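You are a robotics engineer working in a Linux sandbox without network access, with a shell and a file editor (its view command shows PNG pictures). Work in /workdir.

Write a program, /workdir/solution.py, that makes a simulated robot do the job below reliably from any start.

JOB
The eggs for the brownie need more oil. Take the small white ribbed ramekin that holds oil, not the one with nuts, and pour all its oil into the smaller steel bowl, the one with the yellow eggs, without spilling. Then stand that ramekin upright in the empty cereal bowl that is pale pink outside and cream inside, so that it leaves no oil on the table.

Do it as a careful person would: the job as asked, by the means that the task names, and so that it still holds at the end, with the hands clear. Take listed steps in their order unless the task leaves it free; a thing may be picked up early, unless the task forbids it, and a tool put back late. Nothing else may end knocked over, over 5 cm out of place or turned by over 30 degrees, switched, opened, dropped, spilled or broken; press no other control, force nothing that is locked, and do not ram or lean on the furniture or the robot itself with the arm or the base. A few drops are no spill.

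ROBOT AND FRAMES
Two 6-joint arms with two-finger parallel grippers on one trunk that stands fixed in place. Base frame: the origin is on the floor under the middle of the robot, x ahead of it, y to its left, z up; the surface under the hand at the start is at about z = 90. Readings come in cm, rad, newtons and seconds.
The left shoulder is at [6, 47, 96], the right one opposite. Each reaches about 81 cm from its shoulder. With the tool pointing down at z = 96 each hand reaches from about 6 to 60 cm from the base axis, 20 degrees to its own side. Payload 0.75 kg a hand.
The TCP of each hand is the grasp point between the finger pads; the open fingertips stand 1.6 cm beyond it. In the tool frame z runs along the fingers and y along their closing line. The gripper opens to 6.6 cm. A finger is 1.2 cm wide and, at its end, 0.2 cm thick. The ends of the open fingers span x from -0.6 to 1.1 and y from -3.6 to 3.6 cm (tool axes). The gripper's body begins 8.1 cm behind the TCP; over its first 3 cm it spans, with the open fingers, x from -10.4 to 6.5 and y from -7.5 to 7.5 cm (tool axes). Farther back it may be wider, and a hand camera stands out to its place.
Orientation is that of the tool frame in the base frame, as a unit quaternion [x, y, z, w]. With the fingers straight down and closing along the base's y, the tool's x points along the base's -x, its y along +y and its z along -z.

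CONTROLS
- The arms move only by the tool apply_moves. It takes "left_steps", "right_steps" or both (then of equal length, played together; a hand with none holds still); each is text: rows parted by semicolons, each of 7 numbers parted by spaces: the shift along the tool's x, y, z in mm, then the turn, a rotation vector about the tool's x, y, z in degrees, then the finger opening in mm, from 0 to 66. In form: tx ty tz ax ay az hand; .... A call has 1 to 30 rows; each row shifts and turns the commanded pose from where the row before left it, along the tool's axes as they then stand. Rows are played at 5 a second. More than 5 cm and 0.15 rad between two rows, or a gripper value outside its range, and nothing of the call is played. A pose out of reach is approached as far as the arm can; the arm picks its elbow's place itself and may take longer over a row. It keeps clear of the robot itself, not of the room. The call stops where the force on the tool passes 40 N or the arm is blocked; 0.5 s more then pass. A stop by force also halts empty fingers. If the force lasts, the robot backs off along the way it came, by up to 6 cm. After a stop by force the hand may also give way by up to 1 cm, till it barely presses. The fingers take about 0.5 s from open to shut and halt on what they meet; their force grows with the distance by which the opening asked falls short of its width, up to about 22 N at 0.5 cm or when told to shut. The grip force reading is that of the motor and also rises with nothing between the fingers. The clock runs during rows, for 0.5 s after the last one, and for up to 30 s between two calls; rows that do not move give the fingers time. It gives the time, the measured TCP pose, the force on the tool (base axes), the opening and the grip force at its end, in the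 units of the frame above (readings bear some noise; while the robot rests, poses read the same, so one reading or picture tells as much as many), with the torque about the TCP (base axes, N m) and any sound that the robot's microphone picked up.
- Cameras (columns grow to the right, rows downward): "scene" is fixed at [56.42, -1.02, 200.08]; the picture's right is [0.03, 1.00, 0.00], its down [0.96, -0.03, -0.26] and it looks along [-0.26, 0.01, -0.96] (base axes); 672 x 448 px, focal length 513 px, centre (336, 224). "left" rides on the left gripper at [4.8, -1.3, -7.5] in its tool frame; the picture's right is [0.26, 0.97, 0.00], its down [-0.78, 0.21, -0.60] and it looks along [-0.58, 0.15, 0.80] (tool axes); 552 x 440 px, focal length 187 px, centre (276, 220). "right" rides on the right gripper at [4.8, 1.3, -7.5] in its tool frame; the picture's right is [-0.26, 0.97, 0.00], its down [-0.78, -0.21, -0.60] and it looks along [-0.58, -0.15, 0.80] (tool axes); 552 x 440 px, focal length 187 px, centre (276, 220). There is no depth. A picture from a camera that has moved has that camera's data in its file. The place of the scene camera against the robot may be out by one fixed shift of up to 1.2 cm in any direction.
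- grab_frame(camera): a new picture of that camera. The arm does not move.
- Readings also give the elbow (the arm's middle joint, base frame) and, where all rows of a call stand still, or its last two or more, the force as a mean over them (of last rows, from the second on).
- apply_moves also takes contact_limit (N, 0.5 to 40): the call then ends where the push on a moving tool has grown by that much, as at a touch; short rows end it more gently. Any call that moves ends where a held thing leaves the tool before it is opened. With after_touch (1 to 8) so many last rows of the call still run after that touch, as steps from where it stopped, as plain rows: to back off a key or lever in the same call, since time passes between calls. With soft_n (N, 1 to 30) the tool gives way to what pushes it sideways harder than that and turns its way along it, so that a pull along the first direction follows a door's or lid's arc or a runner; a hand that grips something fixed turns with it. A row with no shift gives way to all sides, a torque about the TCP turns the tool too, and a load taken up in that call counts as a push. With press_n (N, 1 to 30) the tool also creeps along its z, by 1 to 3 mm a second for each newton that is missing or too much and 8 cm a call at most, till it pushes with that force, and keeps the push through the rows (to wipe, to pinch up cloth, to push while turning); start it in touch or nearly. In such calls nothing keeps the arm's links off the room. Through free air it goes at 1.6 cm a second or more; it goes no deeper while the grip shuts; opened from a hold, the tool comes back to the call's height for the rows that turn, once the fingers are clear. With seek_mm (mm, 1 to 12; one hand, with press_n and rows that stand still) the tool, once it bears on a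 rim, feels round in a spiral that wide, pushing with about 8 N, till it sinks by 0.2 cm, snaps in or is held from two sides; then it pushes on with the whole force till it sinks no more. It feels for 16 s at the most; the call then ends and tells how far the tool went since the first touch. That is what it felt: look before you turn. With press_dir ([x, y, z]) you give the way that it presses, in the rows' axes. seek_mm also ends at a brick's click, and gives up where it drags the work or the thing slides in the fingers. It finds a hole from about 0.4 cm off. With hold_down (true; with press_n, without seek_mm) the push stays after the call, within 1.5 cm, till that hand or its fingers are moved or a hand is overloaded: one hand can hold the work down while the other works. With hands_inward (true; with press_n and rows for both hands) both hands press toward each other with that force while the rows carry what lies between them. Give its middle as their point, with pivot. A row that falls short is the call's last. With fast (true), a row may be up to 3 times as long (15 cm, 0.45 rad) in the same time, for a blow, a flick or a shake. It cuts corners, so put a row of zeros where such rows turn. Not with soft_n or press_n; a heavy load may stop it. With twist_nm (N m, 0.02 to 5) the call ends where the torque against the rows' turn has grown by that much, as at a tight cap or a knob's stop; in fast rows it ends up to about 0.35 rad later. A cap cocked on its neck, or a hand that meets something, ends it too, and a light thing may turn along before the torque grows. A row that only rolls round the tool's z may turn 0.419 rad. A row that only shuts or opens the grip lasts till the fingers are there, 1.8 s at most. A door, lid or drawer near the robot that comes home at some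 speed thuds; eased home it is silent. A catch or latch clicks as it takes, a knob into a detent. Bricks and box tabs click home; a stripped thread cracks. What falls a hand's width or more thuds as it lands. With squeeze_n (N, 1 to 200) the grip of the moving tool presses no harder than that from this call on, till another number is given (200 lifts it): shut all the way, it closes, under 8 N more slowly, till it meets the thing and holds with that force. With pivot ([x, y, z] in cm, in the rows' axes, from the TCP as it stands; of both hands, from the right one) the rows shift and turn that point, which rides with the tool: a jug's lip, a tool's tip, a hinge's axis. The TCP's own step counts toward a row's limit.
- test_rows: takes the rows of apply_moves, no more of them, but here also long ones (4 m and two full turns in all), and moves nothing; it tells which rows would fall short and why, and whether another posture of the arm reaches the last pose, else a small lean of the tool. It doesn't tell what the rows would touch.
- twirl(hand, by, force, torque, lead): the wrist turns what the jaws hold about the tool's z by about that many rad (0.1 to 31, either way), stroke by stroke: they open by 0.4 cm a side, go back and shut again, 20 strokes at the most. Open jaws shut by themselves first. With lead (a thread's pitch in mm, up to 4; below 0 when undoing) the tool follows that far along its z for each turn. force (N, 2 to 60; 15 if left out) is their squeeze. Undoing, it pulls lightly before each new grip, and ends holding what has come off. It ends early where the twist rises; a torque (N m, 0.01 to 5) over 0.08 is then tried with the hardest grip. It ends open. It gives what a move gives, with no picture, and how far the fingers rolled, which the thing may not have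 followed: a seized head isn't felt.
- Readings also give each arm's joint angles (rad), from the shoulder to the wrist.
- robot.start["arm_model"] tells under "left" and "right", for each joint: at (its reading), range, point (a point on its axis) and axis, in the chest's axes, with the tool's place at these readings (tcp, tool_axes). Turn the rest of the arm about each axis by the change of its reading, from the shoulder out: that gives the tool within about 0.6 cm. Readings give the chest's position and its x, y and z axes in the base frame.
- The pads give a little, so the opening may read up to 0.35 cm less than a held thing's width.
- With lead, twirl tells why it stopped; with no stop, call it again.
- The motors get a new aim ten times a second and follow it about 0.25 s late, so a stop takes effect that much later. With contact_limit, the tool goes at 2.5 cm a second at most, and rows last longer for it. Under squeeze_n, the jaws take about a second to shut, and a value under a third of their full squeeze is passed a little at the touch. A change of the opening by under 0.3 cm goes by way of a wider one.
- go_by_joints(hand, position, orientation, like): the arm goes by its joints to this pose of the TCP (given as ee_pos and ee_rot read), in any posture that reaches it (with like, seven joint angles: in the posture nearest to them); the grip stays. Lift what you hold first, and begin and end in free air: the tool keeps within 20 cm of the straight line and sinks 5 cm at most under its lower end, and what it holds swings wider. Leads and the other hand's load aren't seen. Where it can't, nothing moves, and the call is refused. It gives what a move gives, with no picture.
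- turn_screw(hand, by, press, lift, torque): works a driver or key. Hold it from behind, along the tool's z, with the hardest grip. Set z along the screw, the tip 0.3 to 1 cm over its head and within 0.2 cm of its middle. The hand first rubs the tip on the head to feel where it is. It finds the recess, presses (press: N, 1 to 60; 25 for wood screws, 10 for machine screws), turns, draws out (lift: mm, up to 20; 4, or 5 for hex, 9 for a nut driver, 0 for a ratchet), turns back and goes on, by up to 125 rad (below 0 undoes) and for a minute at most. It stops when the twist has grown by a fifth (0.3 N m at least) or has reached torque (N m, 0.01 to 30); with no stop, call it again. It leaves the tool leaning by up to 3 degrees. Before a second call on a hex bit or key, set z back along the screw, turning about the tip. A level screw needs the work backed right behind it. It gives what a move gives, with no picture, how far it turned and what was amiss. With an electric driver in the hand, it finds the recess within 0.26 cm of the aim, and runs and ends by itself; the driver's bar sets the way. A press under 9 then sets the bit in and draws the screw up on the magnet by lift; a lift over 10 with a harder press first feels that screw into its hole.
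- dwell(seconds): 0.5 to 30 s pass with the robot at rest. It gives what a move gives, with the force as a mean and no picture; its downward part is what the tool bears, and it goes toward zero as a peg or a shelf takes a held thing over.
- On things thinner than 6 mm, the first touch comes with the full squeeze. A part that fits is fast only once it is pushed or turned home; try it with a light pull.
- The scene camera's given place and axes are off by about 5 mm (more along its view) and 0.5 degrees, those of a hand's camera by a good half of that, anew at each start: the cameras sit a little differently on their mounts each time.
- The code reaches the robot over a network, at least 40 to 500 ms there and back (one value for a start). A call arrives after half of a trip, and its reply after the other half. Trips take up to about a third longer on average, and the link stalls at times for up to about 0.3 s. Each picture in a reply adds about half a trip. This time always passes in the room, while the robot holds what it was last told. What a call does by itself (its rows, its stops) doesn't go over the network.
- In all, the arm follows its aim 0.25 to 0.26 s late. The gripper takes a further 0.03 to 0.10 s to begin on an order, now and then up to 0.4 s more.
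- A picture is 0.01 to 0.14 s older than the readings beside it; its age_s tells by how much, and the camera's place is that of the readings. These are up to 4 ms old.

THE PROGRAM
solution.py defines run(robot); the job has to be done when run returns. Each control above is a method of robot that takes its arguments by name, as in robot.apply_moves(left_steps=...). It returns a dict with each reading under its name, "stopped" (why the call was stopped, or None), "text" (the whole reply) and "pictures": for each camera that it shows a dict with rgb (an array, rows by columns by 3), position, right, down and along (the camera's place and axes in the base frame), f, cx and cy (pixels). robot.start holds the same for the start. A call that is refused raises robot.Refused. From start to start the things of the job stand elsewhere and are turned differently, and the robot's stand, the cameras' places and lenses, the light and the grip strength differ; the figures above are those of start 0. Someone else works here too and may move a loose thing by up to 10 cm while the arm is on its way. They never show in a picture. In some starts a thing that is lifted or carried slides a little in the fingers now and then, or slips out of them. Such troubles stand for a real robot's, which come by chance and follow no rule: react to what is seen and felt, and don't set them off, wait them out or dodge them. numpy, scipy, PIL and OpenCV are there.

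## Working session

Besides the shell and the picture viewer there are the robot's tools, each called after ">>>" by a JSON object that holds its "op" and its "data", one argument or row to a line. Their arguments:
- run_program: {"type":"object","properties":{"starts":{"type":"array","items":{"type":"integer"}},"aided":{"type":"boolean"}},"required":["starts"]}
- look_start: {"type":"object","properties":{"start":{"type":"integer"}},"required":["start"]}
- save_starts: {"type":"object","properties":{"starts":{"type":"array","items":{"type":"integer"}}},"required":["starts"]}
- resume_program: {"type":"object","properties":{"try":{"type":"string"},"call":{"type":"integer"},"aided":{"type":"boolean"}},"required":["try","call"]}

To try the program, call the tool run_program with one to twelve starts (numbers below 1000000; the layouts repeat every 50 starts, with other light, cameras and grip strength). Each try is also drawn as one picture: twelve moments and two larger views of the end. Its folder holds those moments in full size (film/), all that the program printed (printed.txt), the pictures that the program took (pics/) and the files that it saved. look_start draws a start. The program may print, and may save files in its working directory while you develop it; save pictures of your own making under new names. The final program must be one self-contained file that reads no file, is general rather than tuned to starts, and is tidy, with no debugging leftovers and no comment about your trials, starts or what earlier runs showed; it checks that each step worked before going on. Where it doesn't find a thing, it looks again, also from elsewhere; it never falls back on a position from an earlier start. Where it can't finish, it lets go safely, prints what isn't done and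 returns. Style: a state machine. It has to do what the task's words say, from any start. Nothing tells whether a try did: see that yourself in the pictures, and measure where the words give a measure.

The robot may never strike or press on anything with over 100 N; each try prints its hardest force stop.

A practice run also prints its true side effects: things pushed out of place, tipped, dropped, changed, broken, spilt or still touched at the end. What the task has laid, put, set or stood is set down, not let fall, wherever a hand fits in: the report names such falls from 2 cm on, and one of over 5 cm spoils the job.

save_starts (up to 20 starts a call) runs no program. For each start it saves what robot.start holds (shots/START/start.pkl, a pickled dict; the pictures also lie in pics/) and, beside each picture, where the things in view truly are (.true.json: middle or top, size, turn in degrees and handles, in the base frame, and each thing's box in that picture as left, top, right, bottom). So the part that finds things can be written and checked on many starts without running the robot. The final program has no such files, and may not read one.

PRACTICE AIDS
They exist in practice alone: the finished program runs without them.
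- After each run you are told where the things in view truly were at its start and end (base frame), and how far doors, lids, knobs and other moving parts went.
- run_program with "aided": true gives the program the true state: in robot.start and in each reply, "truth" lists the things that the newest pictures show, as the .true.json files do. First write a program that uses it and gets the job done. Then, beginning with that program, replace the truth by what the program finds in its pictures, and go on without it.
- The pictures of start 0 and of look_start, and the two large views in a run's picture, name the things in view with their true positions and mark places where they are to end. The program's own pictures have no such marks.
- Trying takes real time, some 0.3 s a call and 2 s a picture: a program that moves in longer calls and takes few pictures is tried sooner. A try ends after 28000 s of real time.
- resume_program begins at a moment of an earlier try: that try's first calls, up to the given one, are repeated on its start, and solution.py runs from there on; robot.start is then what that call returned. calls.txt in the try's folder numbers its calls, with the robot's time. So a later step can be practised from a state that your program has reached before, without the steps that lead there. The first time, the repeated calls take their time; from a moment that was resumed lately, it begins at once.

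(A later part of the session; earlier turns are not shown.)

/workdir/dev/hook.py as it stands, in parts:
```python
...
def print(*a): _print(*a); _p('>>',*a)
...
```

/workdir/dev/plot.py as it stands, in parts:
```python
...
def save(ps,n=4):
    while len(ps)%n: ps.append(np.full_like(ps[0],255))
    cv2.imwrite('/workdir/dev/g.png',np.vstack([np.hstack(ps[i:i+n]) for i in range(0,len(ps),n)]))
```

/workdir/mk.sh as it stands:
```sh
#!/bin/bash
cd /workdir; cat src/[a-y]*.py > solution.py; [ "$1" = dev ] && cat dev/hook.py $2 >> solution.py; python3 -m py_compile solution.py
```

>>> {"op": "run_program", "data": {
  "starts": [30,31,32,33,34,35,36,37,38,39]
}}

```text
start 30: the program ran to its end; ended at 335 s after 120 calls; force stops 0; side effects: none; picture: runs/024_start30/film.png
truly, at the start (base frame, cm): oil dish middle [30.1, -6.9, 92.3], turned -93.0 degrees; small mixing bowl middle [48.2, 8.9, 95.0], turned 90.0 degrees; pink bowl top [47.2, -13.3, 90.7], turned 99.0 degrees; large mixing bowl middle [52.2, 33.4, 96.1], turned 90.0 degrees; fork middle [57.3, 39.4, 98.0], turned -111.0 degrees; hazelnut dish middle [42.0, 69.5, 92.3], turned 90.0 degrees; lid middle [34.0, 80.0, 102.0], turned 75.0 degrees; cereal bowl middle [47.2, -13.3, 93.1], turned 99.0 degrees; cake tin middle [41.5, -33.5, 93.7], turned 90.0 degrees; small hanging ring middle [40.3, 15.1, 96.5], turned to 90.0 degrees (shut 8.0, open 100.0); cocoa tin middle [34.0, 80.0, 96.3], turned 75.0 degrees; serving tray middle [51.9, 22.3, 91.5], turned 90.0 degrees; fork middle [51.7, 7.1, 95.6], turned 170.0 degrees
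truly, at the end (base frame, cm): oil dish middle [47.5, -13.8, 94.1], turned -93.0 degrees; small mixing bowl middle [48.2, 8.9, 95.0], turned 90.0 degrees; pink bowl top [47.0, -13.7, 90.7], turned 111.0 degrees; silicone spatula middle [41.5, -49.5, 90.6], turned -178.0 degrees; cake tin middle [41.5, -33.5, 93.7], turned 90.0 degrees; large mixing bowl middle [52.2, 33.4, 96.1], turned 90.0 degrees; whisk middle [42.5, -59.0, 92.7], turned 168.0 degrees; fork middle [57.1, 39.1, 97.8], turned -110.0 degrees; hazelnut dish middle [42.0, 69.5, 92.3], turned 90.0 degrees; lid middle [34.0, 80.0, 102.0], turned 75.0 degrees; small hanging ring middle [40.3, 15.1, 96.5], turned to 90.0 degrees (shut 8.0, open 100.0); cocoa tin middle [34.0, 80.0, 96.3], turned 75.0 degrees; wooden spoon middle [59.5, -54.5, 90.8], turned 93.0 degrees; serving tray middle [51.9, 22.3, 91.5], turned 90.0 degrees
truly, parts that move: small hanging ring turns from 8 (shut) to 100 (open) degrees: 90 at the start, 90 to 90 on the way, 90 at the end
grasp: the fingers did not close on the ramekin's wall
approach: the hand camera does not show the empty ramekin where it should be
approach: the hand camera does not show the empty ramekin where it should be
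approach: the hand camera does not show the empty ramekin where it should be
approach: the hand camera does not show the empty ramekin where it should be
approach: the hand camera does not show the empty ramekin where it should be
approach: the hand camera does not show the empty ramekin where it should be
approach: the hand camera does not show the empty ramekin where it should be
approach: the hand camera does not show the empty ramekin where it should be
approach: the hand camera does not show the empty ramekin where it should be
Not done: the ramekin was not seen standing upright in the cereal bowl.

start 31: the program ran to its end; ended at 118 s after 48 calls; force stops 0; side effects: none; picture: runs/024_start31/film.png
truly, at the start (base frame, cm): oil dish middle [35.1, -0.7, 92.3], turned -97.0 degrees; small mixing bowl middle [53.2, 3.9, 95.0], turned 90.0 degrees; pink bowl top [58.4, -17.1, 90.7], turned 86.0 degrees; silicone spatula middle [46.5, -54.5, 90.6], turned -178.0 degrees; cake tin middle [46.5, -38.5, 93.7], turned 90.0 degrees; lid middle [39.0, 75.0, 102.0], turned 75.0 degrees; hazelnut dish middle [47.0, 64.5, 92.3], turned 90.0 degrees; cocoa tin middle [39.0, 75.0, 96.3], turned 75.0 degrees; whisk middle [47.5, -64.0, 92.7], turned 168.0 degrees; large mixing bowl middle [57.2, 28.4, 96.1], turned 90.0 degrees; fork middle [62.3, 34.4, 98.0], turned -111.0 degrees; lid middle [40.0, 87.0, 106.7], turned 90.0 degrees; wooden spoon middle [64.5, -59.5, 90.8], turned 93.0 degrees
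truly, at the end (base frame, cm): oil dish middle [58.1, -17.0, 94.0], turned -124.0 degrees; small mixing bowl middle [53.2, 3.9, 95.0], turned 90.0 degrees; pink bowl top [58.2, -17.0, 90.7], turned 86.0 degrees; silicone spatula middle [46.5, -54.5, 90.6], turned -178.0 degrees; cake tin middle [46.5, -38.5, 93.7], turned 90.0 degrees; lid middle [39.0, 75.0, 102.0], turned 75.0 degrees; hazelnut dish middle [47.0, 64.5, 92.3], turned 90.0 degrees; cocoa tin middle [39.0, 75.0, 96.3], turned 75.0 degrees; large mixing bowl middle [57.2, 28.4, 96.1], turned 90.0 degrees; whisk middle [47.5, -64.0, 92.7], turned 168.0 degrees; fork middle [62.3, 34.3, 98.0], turned -110.0 degrees; lid middle [40.0, 87.0, 106.7], turned 90.0 degrees
truly, parts that move: large hanging ring turns from 8 (shut) to 100 (open) degrees: 33 at the start, 33 to 34.8 on the way, 34.8 at the end; small hanging ring turns from 8 (shut) to 100 (open) degrees: 90 at the start, 90 to 90 on the way, 90 at the end

start 32: the program ran to its end; ended at 108 s after 44 calls; force stops 0; side effects: none; picture: runs/024_start32/film.png
truly, at the start (base frame, cm): oil dish middle [35.1, -6.0, 92.3], turned -94.0 degrees; small mixing bowl middle [53.2, 3.9, 95.0], turned 90.0 degrees; pink bowl top [55.1, -17.8, 90.7], turned 9.0 degrees; lid middle [39.0, 75.0, 102.0], turned 75.0 degrees; hazelnut dish middle [47.0, 64.5, 92.3], turned 90.0 degrees; cocoa tin middle [39.0, 75.0, 96.3], turned 75.0 degrees; cereal bowl middle [55.1, -17.8, 93.1], turned 9.0 degrees; cake tin middle [46.5, -38.5, 93.7], turned 90.0 degrees; large mixing bowl middle [57.2, 28.4, 96.1], turned 90.0 degrees; fork middle [62.3, 34.4, 98.0], turned -111.0 degrees; lid middle [40.0, 87.0, 106.7],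 turned 90.0 degrees; fork middle [56.7, 2.1, 95.6], turned 170.0 degrees
truly, at the end (base frame, cm): oil dish middle [54.9, -17.6, 94.1], turned -119.0 degrees; small mixing bowl middle [53.2, 3.9, 95.0], turned 90.0 degrees; pink bowl top [54.9, -17.6, 90.7], turned 9.0 degrees; silicone spatula middle [46.5, -54.5, 90.6], turned -178.0 degrees; cake tin middle [46.5, -38.5, 93.7], turned 90.0 degrees; lid middle [39.0, 75.0, 102.0], turned 75.0 degrees; hazelnut dish middle [47.0, 64.5, 92.3], turned 90.0 degrees; cocoa tin middle [39.0, 75.0, 96.3], turned 75.0 degrees; whisk middle [47.5, -64.0, 92.7], turned 168.0 degrees; large mixing bowl middle [57.2, 28.4, 96.1], turned 90.0 degrees; fork middle [62.3, 34.3, 98.0], turned -110.0 degrees; lid middle [40.0, 87.0, 106.7], turned 90.0 degrees
truly, parts that move: large hanging ring turns from 8 (shut) to 100 (open) degrees: 33 at the start, 33 to 33 on the way, 33 at the end; small hanging ring turns from 8 (shut) to 100 (open) degrees: 90 at the start, 90 to 90 on the way, 90 at the end

start 33: the program ran to its end; ended at 115 s after 47 calls; force stops 0; side effects: none; picture: runs/024_start33/film.png
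truly, at the start (base frame, cm): oil dish middle [35.3, -0.1, 92.3], turned -2.0 degrees; small mixing bowl middle [53.2, 8.9, 95.0], turned 90.0 degrees; pink bowl top [53.7, -13.2, 90.7], turned 7.0 degrees; silicone spatula middle [46.5, -49.5, 90.6], turned -178.0 degrees; cake tin middle [46.5, -33.5, 93.7], turned 90.0 degrees; whisk middle [47.5, -59.0, 92.7], turned 168.0 degrees; large mixing bowl middle [57.2, 33.4, 96.1], turned 90.0 degrees; lid middle [39.0, 80.0, 102.0], turned 75.0 degrees; hazelnut dish middle [47.0, 69.5, 92.3], turned 90.0 degrees; fork middle [62.3, 39.4, 98.0], turned -111.0 degrees; cocoa tin middle [39.0, 80.0, 96.3], turned 75.0 degrees; wooden spoon middle [64.5, -54.5, 90.8], turned 93.0 degrees; serving tray middle [56.9, 22.2, 91.5], turned 90.0 degrees
truly, at the end (base frame, cm): oil dish middle [53.2, -12.9, 94.1], turned -28.0 degrees; small mixing bowl middle [53.2, 8.9, 95.0], turned 90.0 degrees; pink bowl top [53.2, -12.9, 90.7], turned 5.0 degrees; silicone spatula middle [46.5, -49.5, 90.6], turned -178.0 degrees; cake tin middle [46.5, -33.5, 93.7], turned 90.0 degrees; whisk middle [47.5, -59.0, 92.7], turned 168.0 degrees; large mixing bowl middle [57.2, 33.4, 96.1], turned 90.0 degrees; lid middle [39.0, 80.0, 102.0], turned 75.0 degrees; hazelnut dish middle [47.0, 69.5, 92.3], turned 90.0 degrees; fork middle [62.3, 39.3, 98.0], turned -110.0 degrees; cocoa tin middle [39.0, 80.0, 96.3], turned 75.0 degrees; serving tray middle [56.9, 22.2, 91.5], turned 90.0 degrees; wooden spoon middle [64.5, -54.5, 90.8], turned 93.0 degrees
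truly, parts that move: large hanging ring turns from 8 (shut) to 100 (open) degrees: 33 at the start, 33 to 34.7 on the way, 34.7 at the end; small hanging ring turns from 8 (shut) to 100 (open) degrees: 90 at the start, 90 to 90 on the way, 90 at the end; split ring turns from -70 (shut) to 70 (open) degrees: 0 at the start, 0 to 0 on the way, 0 at the end

start 34: the program ran to its end; ended at 107 s after 44 calls; force stops 0; side effects: none; picture: runs/024_start34/film.png
truly, at the start (base frame, cm): oil dish middle [32.2, -4.0, 92.3], turned 90.0 degrees; small mixing bowl middle [48.2, 3.9, 95.0], turned 90.0 degrees; pink bowl top [39.9, -17.9, 90.7], turned 98.0 degrees; silicone spatula middle [41.5, -54.5, 90.6], turned -178.0 degrees; cake tin middle [41.5, -38.5, 93.7], turned 90.0 degrees; lid middle [34.0, 75.0, 102.0], turned 75.0 degrees; hazelnut dish middle [42.0, 64.5, 92.3], turned 90.0 degrees; whisk middle [42.5, -64.0, 92.7], turned 168.0 degrees; cocoa tin middle [34.0, 75.0, 96.3], turned 75.0 degrees; fork middle [57.3, 34.4, 98.0], turned -111.0 degrees; large mixing bowl middle [52.2, 28.4, 96.1], turned 90.0 degrees; cereal bowl middle [39.9, -17.9, 93.1], turned 98.0 degrees; wooden spoon middle [59.5, -59.5, 90.8], turned 93.0 degrees; lid middle [35.0, 87.0, 106.7], turned 90.0 degrees; small hanging ring middle [40.3, 10.1, 96.5], turned to 90.0 degrees (shut 8.0, open 100.0); sugar jar middle [35.0, 87.0, 98.2], turned 90.0 degrees
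truly, at the end (base frame, cm): oil dish middle [39.8, -17.8, 94.1], turned 70.0 degrees; small mixing bowl middle [48.2, 3.9, 95.0], turned 90.0 degrees; pink bowl top [39.8, -17.9, 90.7], turned 97.0 degrees; silicone spatula middle [41.5, -54.5, 90.6], turned -178.0 degrees; cake tin middle [41.5, -38.5, 93.7], turned 90.0 degrees; lid middle [34.0, 75.0, 102.0], turned 75.0 degrees; hazelnut dish middle [42.0, 64.5, 92.3], turned 90.0 degrees; cocoa tin middle [34.0, 75.0, 96.3], turned 75.0 degrees; fork middle [57.3, 34.3, 98.0], turned -110.0 degrees; whisk middle [42.5, -64.0, 92.7], turned 168.0 degrees; large mixing bowl middle [52.2, 28.4, 96.1], turned 90.0 degrees; cereal bowl middle [39.8, -17.9, 93.1], turned 97.0 degrees; lid middle [35.0, 87.0, 106.7], turned 90.0 degrees; wooden spoon middle [59.5, -59.5, 90.8], turned 93.0 degrees; small hanging ring middle [40.3, 10.1, 96.5], turned to 90.0 degrees (shut 8.0, open 100.0); sugar jar middle [35.0, 87.0, 98.2], turned 90.0 degrees
truly, parts that move: small hanging ring turns from 8 (shut) to 100 (open) degrees: 90 at the start, 90 to 90 on the way, 90 at the end; large hanging ring turns from 8 (shut) to 100 (open) degrees: 33 at the start, 33 to 34.5 on the way, 34.5 at the end

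start 35: the program ran to its end; ended at 229 s after 93 calls; force stops 0; side effects: none; picture: runs/024_start35/film.png
truly, at the start (base frame, cm): oil dish middle [32.2, 6.0, 92.3], turned 90.0 degrees; small mixing bowl middle [48.2, 13.9, 95.0], turned 90.0 degrees; pink bowl top [41.1, -8.2, 90.7], turned 172.0 degrees; silicone spatula middle [41.5, -44.5, 90.6], turned -178.0 degrees; whisk middle [42.5, -54.0, 92.7], turned 168.0 degrees; cake tin middle [41.5, -28.5, 93.7], turned 90.0 degrees; fork middle [51.7, 12.1, 95.6], turned 170.0 degrees; cereal bowl middle [41.1, -8.2, 93.1], turned 172.0 degrees; wooden spoon middle [59.5, -49.5, 90.8], turned 93.0 degrees; serving tray middle [51.9, 27.2, 91.5], turned 90.0 degrees; large mixing bowl middle [52.2, 38.4, 96.1], turned 90.0 degrees
truly, at the end (base frame, cm): oil dish middle [40.7, -8.2, 94.1], turned 103.0 degrees; small mixing bowl middle [48.2, 13.9, 95.0], turned 90.0 degrees; pink bowl top [40.8, -8.2, 90.7], turned 169.0 degrees; silicone spatula middle [41.5, -44.5, 90.6], turned -178.0 degrees; whisk middle [42.5, -54.0, 92.7], turned 168.0 degrees; large mixing bowl middle [52.2, 38.4, 96.1], turned 90.0 degrees; cake tin middle [41.5, -28.5, 93.7], turned 90.0 degrees; fork middle [57.3, 44.3, 98.0], turned -110.0 degrees; hazelnut dish middle [42.0, 74.5, 92.3], turned 90.0 degrees; wooden spoon middle [59.5, -49.5, 90.8], turned 93.0 degrees; lid middle [34.0, 85.0, 102.0], turned 75.0 degrees; serving tray middle [51.9, 27.2, 91.5], turned 90.0 degrees; large hanging ring middle [63.2, 28.4, 99.2], turned to 34.8 degrees (shut 8.0, open 100.0); cocoa tin middle [34.0, 85.0, 96.3], turned 75.0 degrees; split ring middle [64.5, 28.0, 97.3], turned to 0.0 degrees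 (shut -70.0, open 70.0)
truly, parts that move: large hanging ring turns from 8 (shut) to 100 (open) degrees: 33 at the start, 33 to 34.8 on the way, 34.8 at the end; split ring turns from -70 (shut) to 70 (open) degrees: 0 at the start, 0 to 0 on the way, 0 at the end; small hanging ring turns from 8 (shut) to 100 (open) degrees: 90 at the start, 90 to 90 on the way, 90 at the end
lift: stopped in row 9 (right hand): the held thing left the tool; the commanded pose is now the measured one
lift: stopped in row 9 (right hand): the held thing left the tool; the commanded pose is now the measured one

start 36: the program ran to its end; ended at 98 s after 43 calls; force stops 0; side effects: none; picture: runs/024_start36/film.png
truly, at the start (base frame, cm): oil dish middle [29.9, -0.7, 92.3], turned 93.0 degrees; small mixing bowl middle [48.2, 8.9, 95.0], turned 90.0 degrees; pink bowl top [48.1, -12.7, 90.7], turned 178.0 degrees; silicone spatula middle [41.5, -49.5, 90.6], turned -178.0 degrees; cake tin middle [41.5, -33.5, 93.7], turned 90.0 degrees; whisk middle [42.5, -59.0, 92.7], turned 168.0 degrees; large mixing bowl middle [52.2, 33.4, 96.1], turned 90.0 degrees; fork middle [57.3, 39.4, 98.0], turned -111.0 degrees; hazelnut dish middle [42.0, 69.5, 92.3], turned 90.0 degrees; lid middle [34.0, 80.0, 102.0], turned 75.0 degrees; small hanging ring middle [40.3, 15.1, 96.5], turned to 90.0 degrees (shut 8.0, open 100.0); wooden spoon middle [59.5, -54.5, 90.8], turned 93.0 degrees; cocoa tin middle [34.0, 80.0, 96.3], turned 75.0 degrees; serving tray middle [51.9, 22.2, 91.5], turned 90.0 degrees
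truly, at the end (base frame, cm): oil dish middle [47.7, -12.4, 94.0], turned 70.0 degrees; small mixing bowl middle [48.2, 8.9, 95.0], turned 90.0 degrees; pink bowl top [47.7, -12.5, 90.7], turned 176.0 degrees; silicone spatula middle [41.5, -49.5, 90.6], turned -178.0 degrees; cake tin middle [41.5, -33.5, 93.7], turned 90.0 degrees; large mixing bowl middle [52.2, 33.4, 96.1], turned 90.0 degrees; fork middle [57.3, 39.3, 98.0], turned -110.0 degrees; whisk middle [42.5, -59.0, 92.7], turned 168.0 degrees; hazelnut dish middle [42.0, 69.5, 92.3], turned 90.0 degrees; lid middle [34.0, 80.0, 102.0], turned 75.0 degrees; small hanging ring middle [40.3, 15.1, 96.5], turned to 90.0 degrees (shut 8.0, open 100.0); cocoa tin middle [34.0, 80.0, 96.3], turned 75.0 degrees; wooden spoon middle [59.5, -54.5, 90.8], turned 93.0 degrees; serving tray middle [51.9, 22.2, 91.5], turned 90.0 degrees
truly, parts that move: small hanging ring turns from 8 (shut) to 100 (open) degrees: 90 at the start, 90 to 90 on the way, 90 at the end

start 37: the program ran to its end; ended at 218 s after 130 calls; force stops 0; side effects: spilled 45 ml or g; oil dish was dropped, not set down; something was spilt; picture: runs/024_start37/film.png
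truly, at the start (base frame, cm): oil dish middle [30.4, 6.2, 92.3], turned -4.0 degrees; small mixing bowl middle [48.2, 8.9, 95.0], turned 90.0 degrees; pink bowl top [41.2, -12.9, 90.7], turned -69.0 degrees; silicone spatula middle [41.5, -49.5, 90.6], turned -178.0 degrees; small hanging ring middle [40.3, 15.1, 96.5], turned to 90.0 degrees (shut 8.0, open 100.0); cake tin middle [41.5, -33.5, 93.7], turned 90.0 degrees; whisk middle [42.5, -59.0, 92.7], turned 168.0 degrees; fork middle [51.7, 7.1, 95.6], turned 170.0 degrees; wooden spoon middle [59.5, -54.5, 90.8], turned 93.0 degrees; serving tray middle [51.9, 22.2, 91.5], turned 90.0 degrees; cereal bowl middle [41.2, -12.9, 93.1], turned -69.0 degrees; large mixing bowl middle [52.2, 33.4, 96.1], turned 90.0 degrees; large hanging ring middle [63.2, 23.3, 99.2], turned to 33.0 degrees (shut 8.0, open 100.0)
truly, at the end (base frame, cm): oil dish middle [-2.6, 33.1, 2.3], turned -79.0 degrees; small mixing bowl middle [48.2, 8.9, 95.0], turned 90.0 degrees; pink bowl top [41.2, -12.9, 90.7], turned -69.0 degrees; silicone spatula middle [41.5, -49.5, 90.6], turned -178.0 degrees; cake tin middle [41.5, -33.5, 93.7], turned 90.0 degrees; whisk middle [42.5, -59.0, 92.7], turned 168.0 degrees; large mixing bowl middle [52.2, 33.4, 96.1], turned 90.0 degrees; fork middle [57.3, 39.4, 98.0], turned -111.0 degrees; hazelnut dish middle [42.0, 69.5, 92.3], turned 90.0 degrees; small hanging ring middle [40.3, 15.1, 96.5], turned to 90.0 degrees (shut 8.0, open 100.0); cocoa tin middle [34.0, 80.0, 96.3], turned 75.0 degrees; wooden spoon middle [59.5, -54.5, 90.8], turned 93.0 degrees; serving tray middle [51.9, 22.2, 91.5], turned 90.0 degrees; cereal bowl middle [41.2, -12.9, 93.1], turned -69.0 degrees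; large hanging ring middle [63.2, 23.3, 99.2], turned to 33.0 degrees (shut 8.0, open 100.0)
truly, parts that move: small hanging ring turns from 8 (shut) to 100 (open) degrees: 90 at the start, 90 to 90 on the way, 90 at the end; large hanging ring turns from 8 (shut) to 100 (open) degrees: 33 at the start, 33 to 33 on the way, 33 at the end; split ring turns from -70 (shut) to 70 (open) degrees: 0 at the start, 0 to 0 on the way, 0 at the end
lift: stopped in row 12 (right hand): the held thing left the tool; the commanded pose is now the measured one
survey: no camera shows the full ramekin
survey: no camera shows the full ramekin
survey: no camera shows the full ramekin
survey: no camera shows the full ramekin
survey: no camera shows the full ramekin
survey: no camera shows the full ramekin
survey: no camera shows the full ramekin
survey: no camera shows the full ramekin
survey: no camera shows the full ramekin
Not done: the oil has not all been poured into the egg bowl.
Not done: the ramekin was not seen standing upright in the cereal bowl.

start 38: the program ran to its end; ended at 116 s after 44 calls; force stops 0; side effects: none; picture: runs/024_start38/film.png
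truly, at the start (base frame, cm): oil dish middle [32.2, -9.0, 92.3], turned 90.0 degrees; small mixing bowl middle [48.2, -1.1, 95.0], turned 90.0 degrees; pink bowl top [53.3, -23.9, 90.7], turned -179.0 degrees; lid middle [34.0, 70.0, 102.0], turned 75.0 degrees; hazelnut dish middle [42.0, 59.5, 92.3], turned 90.0 degrees; cocoa tin middle [34.0, 70.0, 96.3], turned 75.0 degrees; cereal bowl middle [53.3, -23.9, 93.1], turned -179.0 degrees; cake tin middle [41.5, -43.5, 93.7], turned 90.0 degrees; lid middle [35.0, 82.0, 106.7], turned 90.0 degrees; fork middle [51.7, -2.9, 95.6], turned 170.0 degrees; fork middle [57.3, 29.4, 98.0], turned -111.0 degrees; large mixing bowl middle [52.2, 23.4, 96.1], turned 90.0 degrees; sugar jar middle [35.0, 82.0, 98.2], turned 90.0 degrees
truly, at the end (base frame, cm): oil dish middle [52.7, -23.2, 94.0], turned 58.0 degrees; small mixing bowl middle [48.2, -1.1, 95.0], turned 90.0 degrees; pink bowl top [52.7, -23.4, 90.7], turned 179.0 degrees; cake tin middle [41.5, -43.5, 93.7], turned 90.0 degrees; lid middle [34.0, 70.0, 102.0], turned 75.0 degrees; silicone spatula middle [41.5, -59.5, 90.6], turned -178.0 degrees; hazelnut dish middle [42.0, 59.5, 92.3], turned 90.0 degrees; cocoa tin middle [34.0, 70.0, 96.3], turned 75.0 degrees; whisk middle [42.5, -69.0, 92.7], turned 168.0 degrees; lid middle [35.0, 82.0, 106.7], turned 90.0 degrees; fork middle [57.3, 29.3, 98.0], turned -110.0 degrees; large mixing bowl middle [52.2, 23.4, 96.1], turned 90.0 degrees; cereal bowl middle [52.7, -23.4, 93.1], turned 179.0 degrees; sugar jar middle [35.0, 82.0, 98.2], turned 90.0 degrees; wooden spoon middle [59.5, -64.5, 90.8], turned 93.0 degrees
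truly, parts that move: large hanging ring turns from 8 (shut) to 100 (open) degrees: 33 at the start, 33 to 34.6 on the way, 34.6 at the end; split ring turns from -70 (shut) to 70 (open) degrees: 0 at the start, 0 to 0 on the way, 0 at the end; small hanging ring turns from 8 (shut) to 100 (open) degrees: 90 at the start, 90 to 90 on the way, 90 at the end

start 39: the program ran to its end; ended at 112 s after 46 calls; force stops 0; side effects: none; picture: runs/024_start39/film.png
truly, at the start (base frame, cm): oil dish middle [32.2, 1.0, 92.3], turned 90.0 degrees; small mixing bowl middle [48.2, 8.9, 95.0], turned 90.0 degrees; pink bowl top [46.2, -12.8, 90.7], turned 164.0 degrees; cereal bowl middle [46.2, -12.8, 93.1], turned 164.0 degrees; large mixing bowl middle [52.2, 33.4, 96.1], turned 90.0 degrees; fork middle [57.3, 39.4, 98.0], turned -111.0 degrees; cake tin middle [41.5, -33.5, 93.7], turned 90.0 degrees; lid middle [34.0, 80.0, 102.0], turned 75.0 degrees; hazelnut dish middle [42.0, 69.5, 92.3], turned 90.0 degrees; small hanging ring middle [40.3, 15.1, 96.5], turned to 90.0 degrees (shut 8.0, open 100.0); cocoa tin middle [34.0, 80.0, 96.3], turned 75.0 degrees; fork middle [51.7, 7.1, 95.6], turned 170.0 degrees; serving tray middle [51.9, 22.3, 91.5], turned 90.0 degrees
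truly, at the end (base frame, cm): oil dish middle [46.0, -12.7, 94.1], turned 86.0 degrees; small mixing bowl middle [48.2, 8.9, 95.0], turned 90.0 degrees; pink bowl top [46.2, -12.8, 90.7], turned 164.0 degrees; silicone spatula middle [41.5, -49.5, 90.6], turned -178.0 degrees; cake tin middle [41.5, -33.5, 93.7], turned 90.0 degrees; whisk middle [42.5, -59.0, 92.7], turned 168.0 degrees; large mixing bowl middle [52.2, 33.4, 96.1], turned 90.0 degrees; fork middle [57.3, 39.3, 98.0], turned -110.0 degrees; lid middle [34.0, 80.0, 102.0], turned 75.0 degrees; hazelnut dish middle [42.0, 69.5, 92.3], turned 90.0 degrees; wooden spoon middle [59.5, -54.5, 90.8], turned 93.0 degrees; small hanging ring middle [40.3, 15.1, 96.5], turned to 90.0 degrees (shut 8.0, open 100.0); cocoa tin middle [34.0, 80.0, 96.3], turned 75.0 degrees; serving tray middle [51.9, 22.3, 91.5], turned 90.0 degrees
truly, parts that move: small hanging ring turns from 8 (shut) to 100 (open) degrees: 90 at the start, 90 to 90 on the way, 90 at the end; large hanging ring turns from 8 (shut) to 100 (open) degrees: 33 at the start, 33 to 34.6 on the way, 34.6 at the end; split ring turns from -70 (shut) to 70 (open) degrees: 0 at the start, 0 to 0 on the way, 0 at the end
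```

View /workdir/runs/024_start37/film.png

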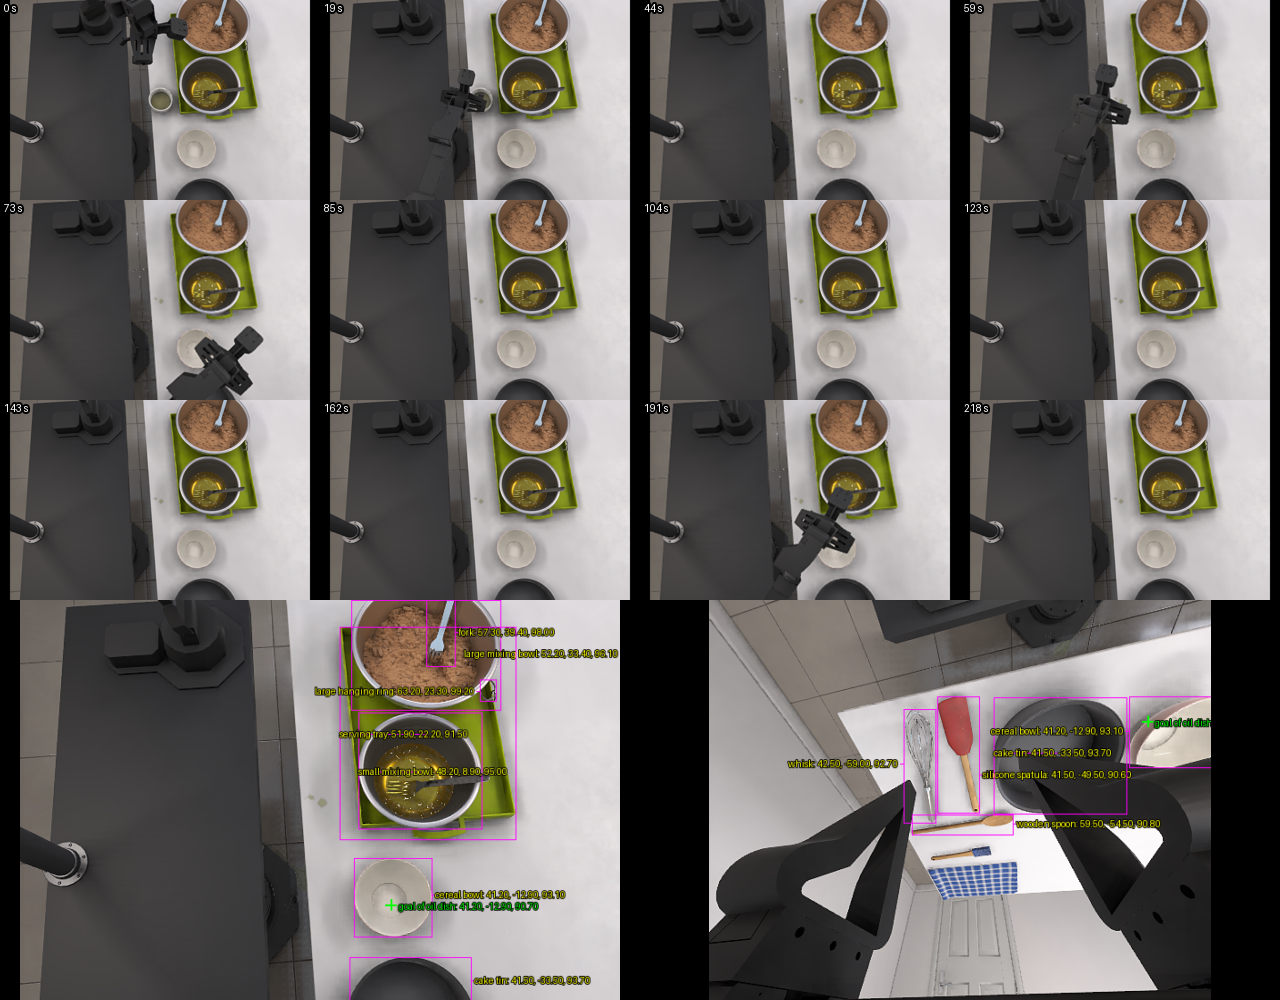

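```bash
cd /workdir; cut -c1-220 runs/024_start37/calls.txt | sed -n 1,32p; ls runs/024_start37/pics | head -40 | tr '\n' ' '; echo; cut -c1-160 runs/024_start35/calls.txt | sed -n 1,60p
```

```text
1 3.8 s apply_moves
2 4.9 s apply_moves
3 5.0 s grab_frame
4 9.7 s apply_moves
5 13.8 s apply_moves
6 13.9 s grab_frame
7 14.1 s grab_frame
8 18.7 s apply_moves
9 18.9 s grab_frame
10 19.1 s grab_frame
11 21.7 s apply_moves
12 23.5 s apply_moves
13 26.0 s apply_moves
14 27.6 s apply_moves
15 28.8 s apply_moves
16 30.1 s apply_moves
17 31.3 s apply_moves
18 33.8 s apply_moves
19 33.9 s grab_frame
20 37.9 s apply_moves
21 39.2 s apply_moves
22 44.4 s apply_moves
23 45.9 s apply_moves
24 46.0 s grab_frame
25 46.5 s grab_frame
26 50.5 s apply_moves
27 50.6 s grab_frame
28 53.4 s apply_moves
29 53.6 s grab_frame
30 56.4 s apply_moves
31 56.5 s grab_frame
32 59.3 s apply_moves
000_left.json 000_left.png 000_right.json 000_right.png 000_scene.json 000_scene.png 003_scene.json 003_scene.png 007_scene.json 007_scene.png 008_right.json 008_right.png 010_scene.json 010_scene.png 011_right.json 011_right.png 022_right.json 022_right.png 029_scene.json 029_scene.png 030_scene.json 030_scene.png 032_right.json 032_right.png 035_right.json 035_right.png 037_right.json 037_right.png 040_right.json 040_right.png 044_scene.json 044_scene.png 045_scene.json 045_scene.png 047_right.json 047_right.png 050_right.json 050_right.png 052_right.json 052_right.png 
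1 3.9 s apply_moves
2 5.2 s apply_moves
3 5.5 s grab_frame
4 10.7 s apply_moves
5 15.0 s apply_moves
6 15.3 s grab_frame
7 15.9 s grab_frame
8 20.7 s apply_moves
9 21.0 s grab_frame
10 21.6 s grab_frame
11 24.5 s apply_moves
12 26.5 s apply_moves
13 29.2 s apply_moves
14 31.0 s apply_moves
15 32.5 s apply_moves
16 34.0 s apply_moves
17 35.4 s apply_moves
18 38.1 s apply_moves
19 38.4 s grab_frame
20 42.1 s apply_moves
21 43.4 s apply_moves
22 45.6 s apply_moves
23 51.1 s apply_moves
24 52.8 s apply_moves
25 53.1 s grab_frame
26 58.2 s apply_moves
27 62.5 s apply_moves
28 62.8 s grab_frame
29 63.4 s grab_frame
30 67.7 s apply_moves
31 68.1 s grab_frame
32 68.7 s grab_frame
33 71.5 s apply_moves
34 73.8 s apply_moves
35 76.5 s apply_moves
36 78.3 s apply_moves
37 79.8 s apply_moves
38 81.2 s apply_moves
39 82.5 s apply_moves
40 85.4 s apply_moves
41 86.8 s apply_moves
42 90.5 s apply_moves
43 92.6 s apply_moves
44 98.2 s apply_moves
45 99.9 s apply_moves
46 100.3 s grab_frame
47 105.3 s apply_moves
48 109.6 s apply_moves
49 109.9 s grab_frame
50 110.5 s grab_frame
51 116.7 s apply_moves
52 118.6 s apply_moves
53 118.9 s grab_frame
54 119.5 s grab_frame
55 122.3 s apply_moves
56 124.4 s apply_moves
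57 127.1 s apply_moves
58 128.9 s apply_moves
59 130.2 s apply_moves
60 131.7 s apply_moves
```

```bash
cd /workdir && ls runs/024_start35/pics | grep png | tr '\n' ' '; ls runs/024_start30/pics | grep png | tr '\n' ' '; python3 - <<'E'
from PIL import Image
import glob
a=sorted(glob.glob('runs/024_start35/pics/*right.png'))
fs=['runs/024_start37/pics/011_right.png','runs/024_start37/pics/022_right.png',sorted(glob.glob('runs/024_start36/pics/*right.png'))[3],a[2],a[3],a[4]]
print(fs)
W=Image.new('RGB',(552*3,440*2))
for i,f in enumerate(fs): W.paste(Image.open(f),(552*(i%3),440*(i//3)))
W.save('/tmp/m.png')
E
```

```text
000_left.png 000_right.png 000_scene.png 004_scene.png 008_scene.png 009_right.png 012_scene.png 013_right.png 025_right.png 033_scene.png 037_scene.png 038_right.png 040_scene.png 041_right.png 060_scene.png 064_scene.png 065_right.png 069_scene.png 070_right.png 081_right.png 083_right.png 088_scene.png 090_right.png 094_right.png 098_right.png 101_scene.png 106_right.png 108_right.png 115_right.png 000_left.png 000_right.png 000_scene.png 004_scene.png 007_scene.png 008_right.png 011_scene.png 012_right.png 024_right.png 027_right.png 030_scene.png 032_right.png 036_right.png 042_right.png 045_scene.png 050_right.png 053_right.png 061_right.png 080_scene.png 082_scene.png 083_right.png 088_scene.png 090_scene.png 091_right.png 096_scene.png 098_scene.png 099_right.png 104_scene.png 106_scene.png 107_right.png 112_scene.png 114_scene.png 115_right.png 120_scene.png 122_scene.png 123_right.png 127_scene.png 129_scene.png 130_right.png 134_scene.png 136_scene.png 137_right.png 141_scene.png 143_scene.png 144_right.png ['runs/024_start37/pics/011_right.png', 'runs/024_start37/pics/022_right.png', 'runs/024_start36/pics/020_right.png', 'runs/024_start35/pics/013_right.png',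 'runs/024_start35/pics/025_right.png', 'runs/024_start35/pics/038_right.png']
```

View /tmp/m.png

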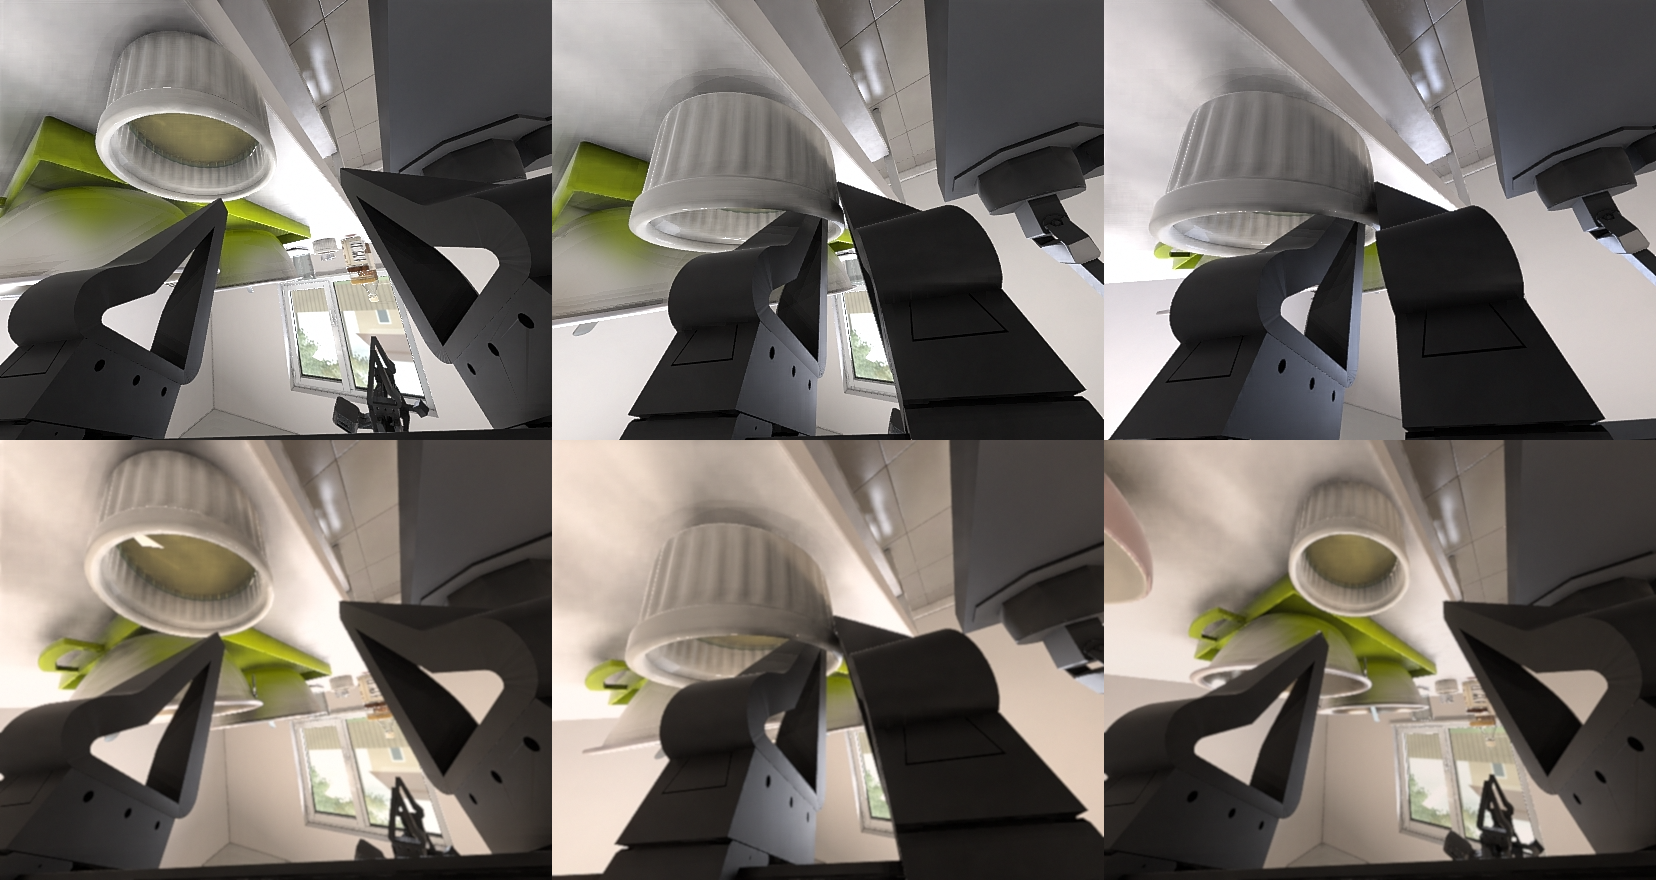

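```bash
cd /workdir && python3 - <<'E'
from PIL import Image
import glob
d='runs/024_start30/pics/'
fs=[d+x for x in ('050_right.png','053_right.png','061_right.png','083_right.png','144_right.png')]
W=Image.new('RGB',(552*3,440*2))
for i,f in enumerate(fs): W.paste(Image.open(f),(552*(i%3),440*(i//3)))
W.paste(Image.open(d+'141_scene.png').crop((60,0,612,440)),(1104,440))
W.save('/tmp/m.png')
E
sed -n 40,72p runs/024_start30/calls.txt | tr '\n' ';'
```

```text
40 113.2 s apply_moves;41 115.9 s apply_moves;42 117.5 s apply_moves;43 121.3 s apply_moves;44 121.8 s grab_frame;45 124.6 s apply_moves;46 127.2 s apply_moves;47 130.1 s apply_moves;48 132.2 s apply_moves;49 134.2 s apply_moves;50 136.2 s apply_moves;51 137.6 s apply_moves;52 139.0 s apply_moves;53 140.7 s apply_moves;54 142.3 s apply_moves;55 146.1 s apply_moves;56 149.3 s apply_moves;57 153.9 s apply_moves;58 155.7 s apply_moves;59 156.2 s grab_frame;60 162.1 s apply_moves;61 162.7 s grab_frame;62 163.5 s grab_frame;63 169.4 s apply_moves;64 174.1 s apply_moves;65 175.5 s apply_moves;66 176.0 s grab_frame;67 181.9 s apply_moves;68 182.5 s grab_frame;69 183.3 s grab_frame;70 189.0 s apply_moves;71 193.7 s apply_moves;72 195.1 s apply_moves;
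```

View /tmp/m.png

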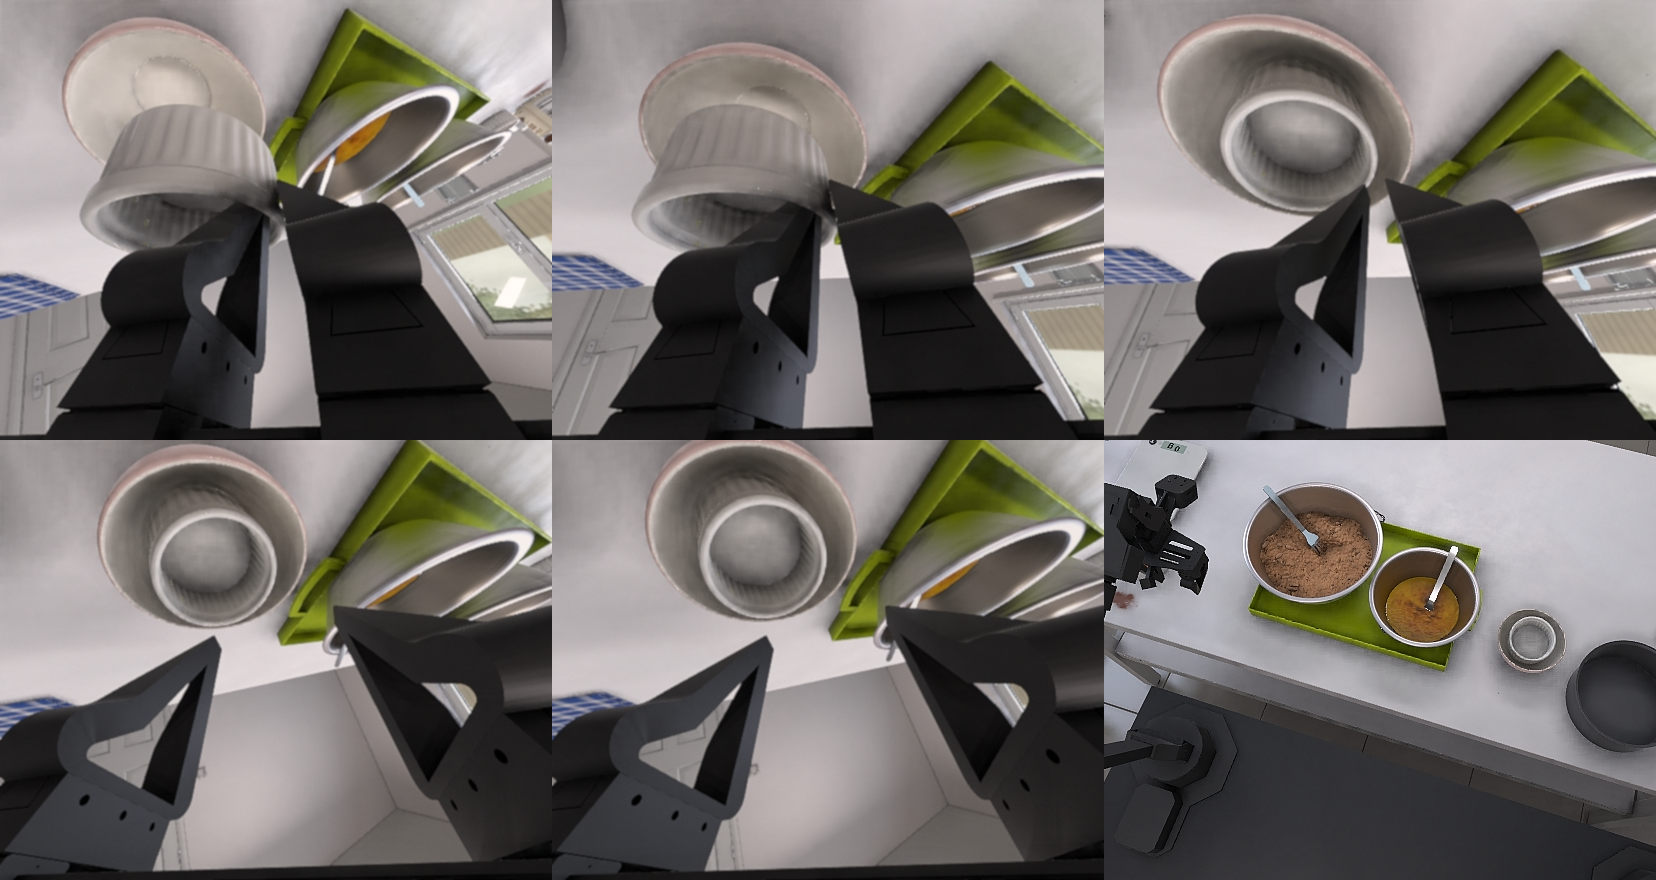

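```bash
cd /workdir && ./mk.sh dev && cat tr.sh; ls dev
```

```text
#!/bin/bash
sed "s/('oil di', //; s/('cereal', /| /; s/ fit / /; s/ right / /" /workdir/runs/$1/trace.txt | tr -d '[](),' | tr -s ' ' | cut -c1-190
an.py
ba.py
ba2.py
base.py
c.png
crop.py
data.py
e1.py
e2.py
e3.py
ed.py
fing.pkl
fing.py
fitlib.py
fits.pkl
force1.py
fr.pkl
fr.py
fr2.py
fr3.py
g.png
grid.py
gt.pkl
hook.py
joints.py
kin.py
lib.py
m0.png
m1.png
mont.py
ov.py
plot.py
reach.py
show.py
solution_v7.py
src_v1
src_v2
src_v3
src_v4
src_v5
src_v6
src_v7
src_v7pre
st.py
st2.py
st3.py
t2.py
t21.py
t28.py
t_bowl.py
t_false.py
t_find.py
t_fit.py
t_fold.py
t_hold.py
t_hold2.py
t_one.py
t_opt.py
t_pour.py
t_pour2.py
t_pour3.py
t_pour4.py
t_prof.py
t_var.py
tab.py
```

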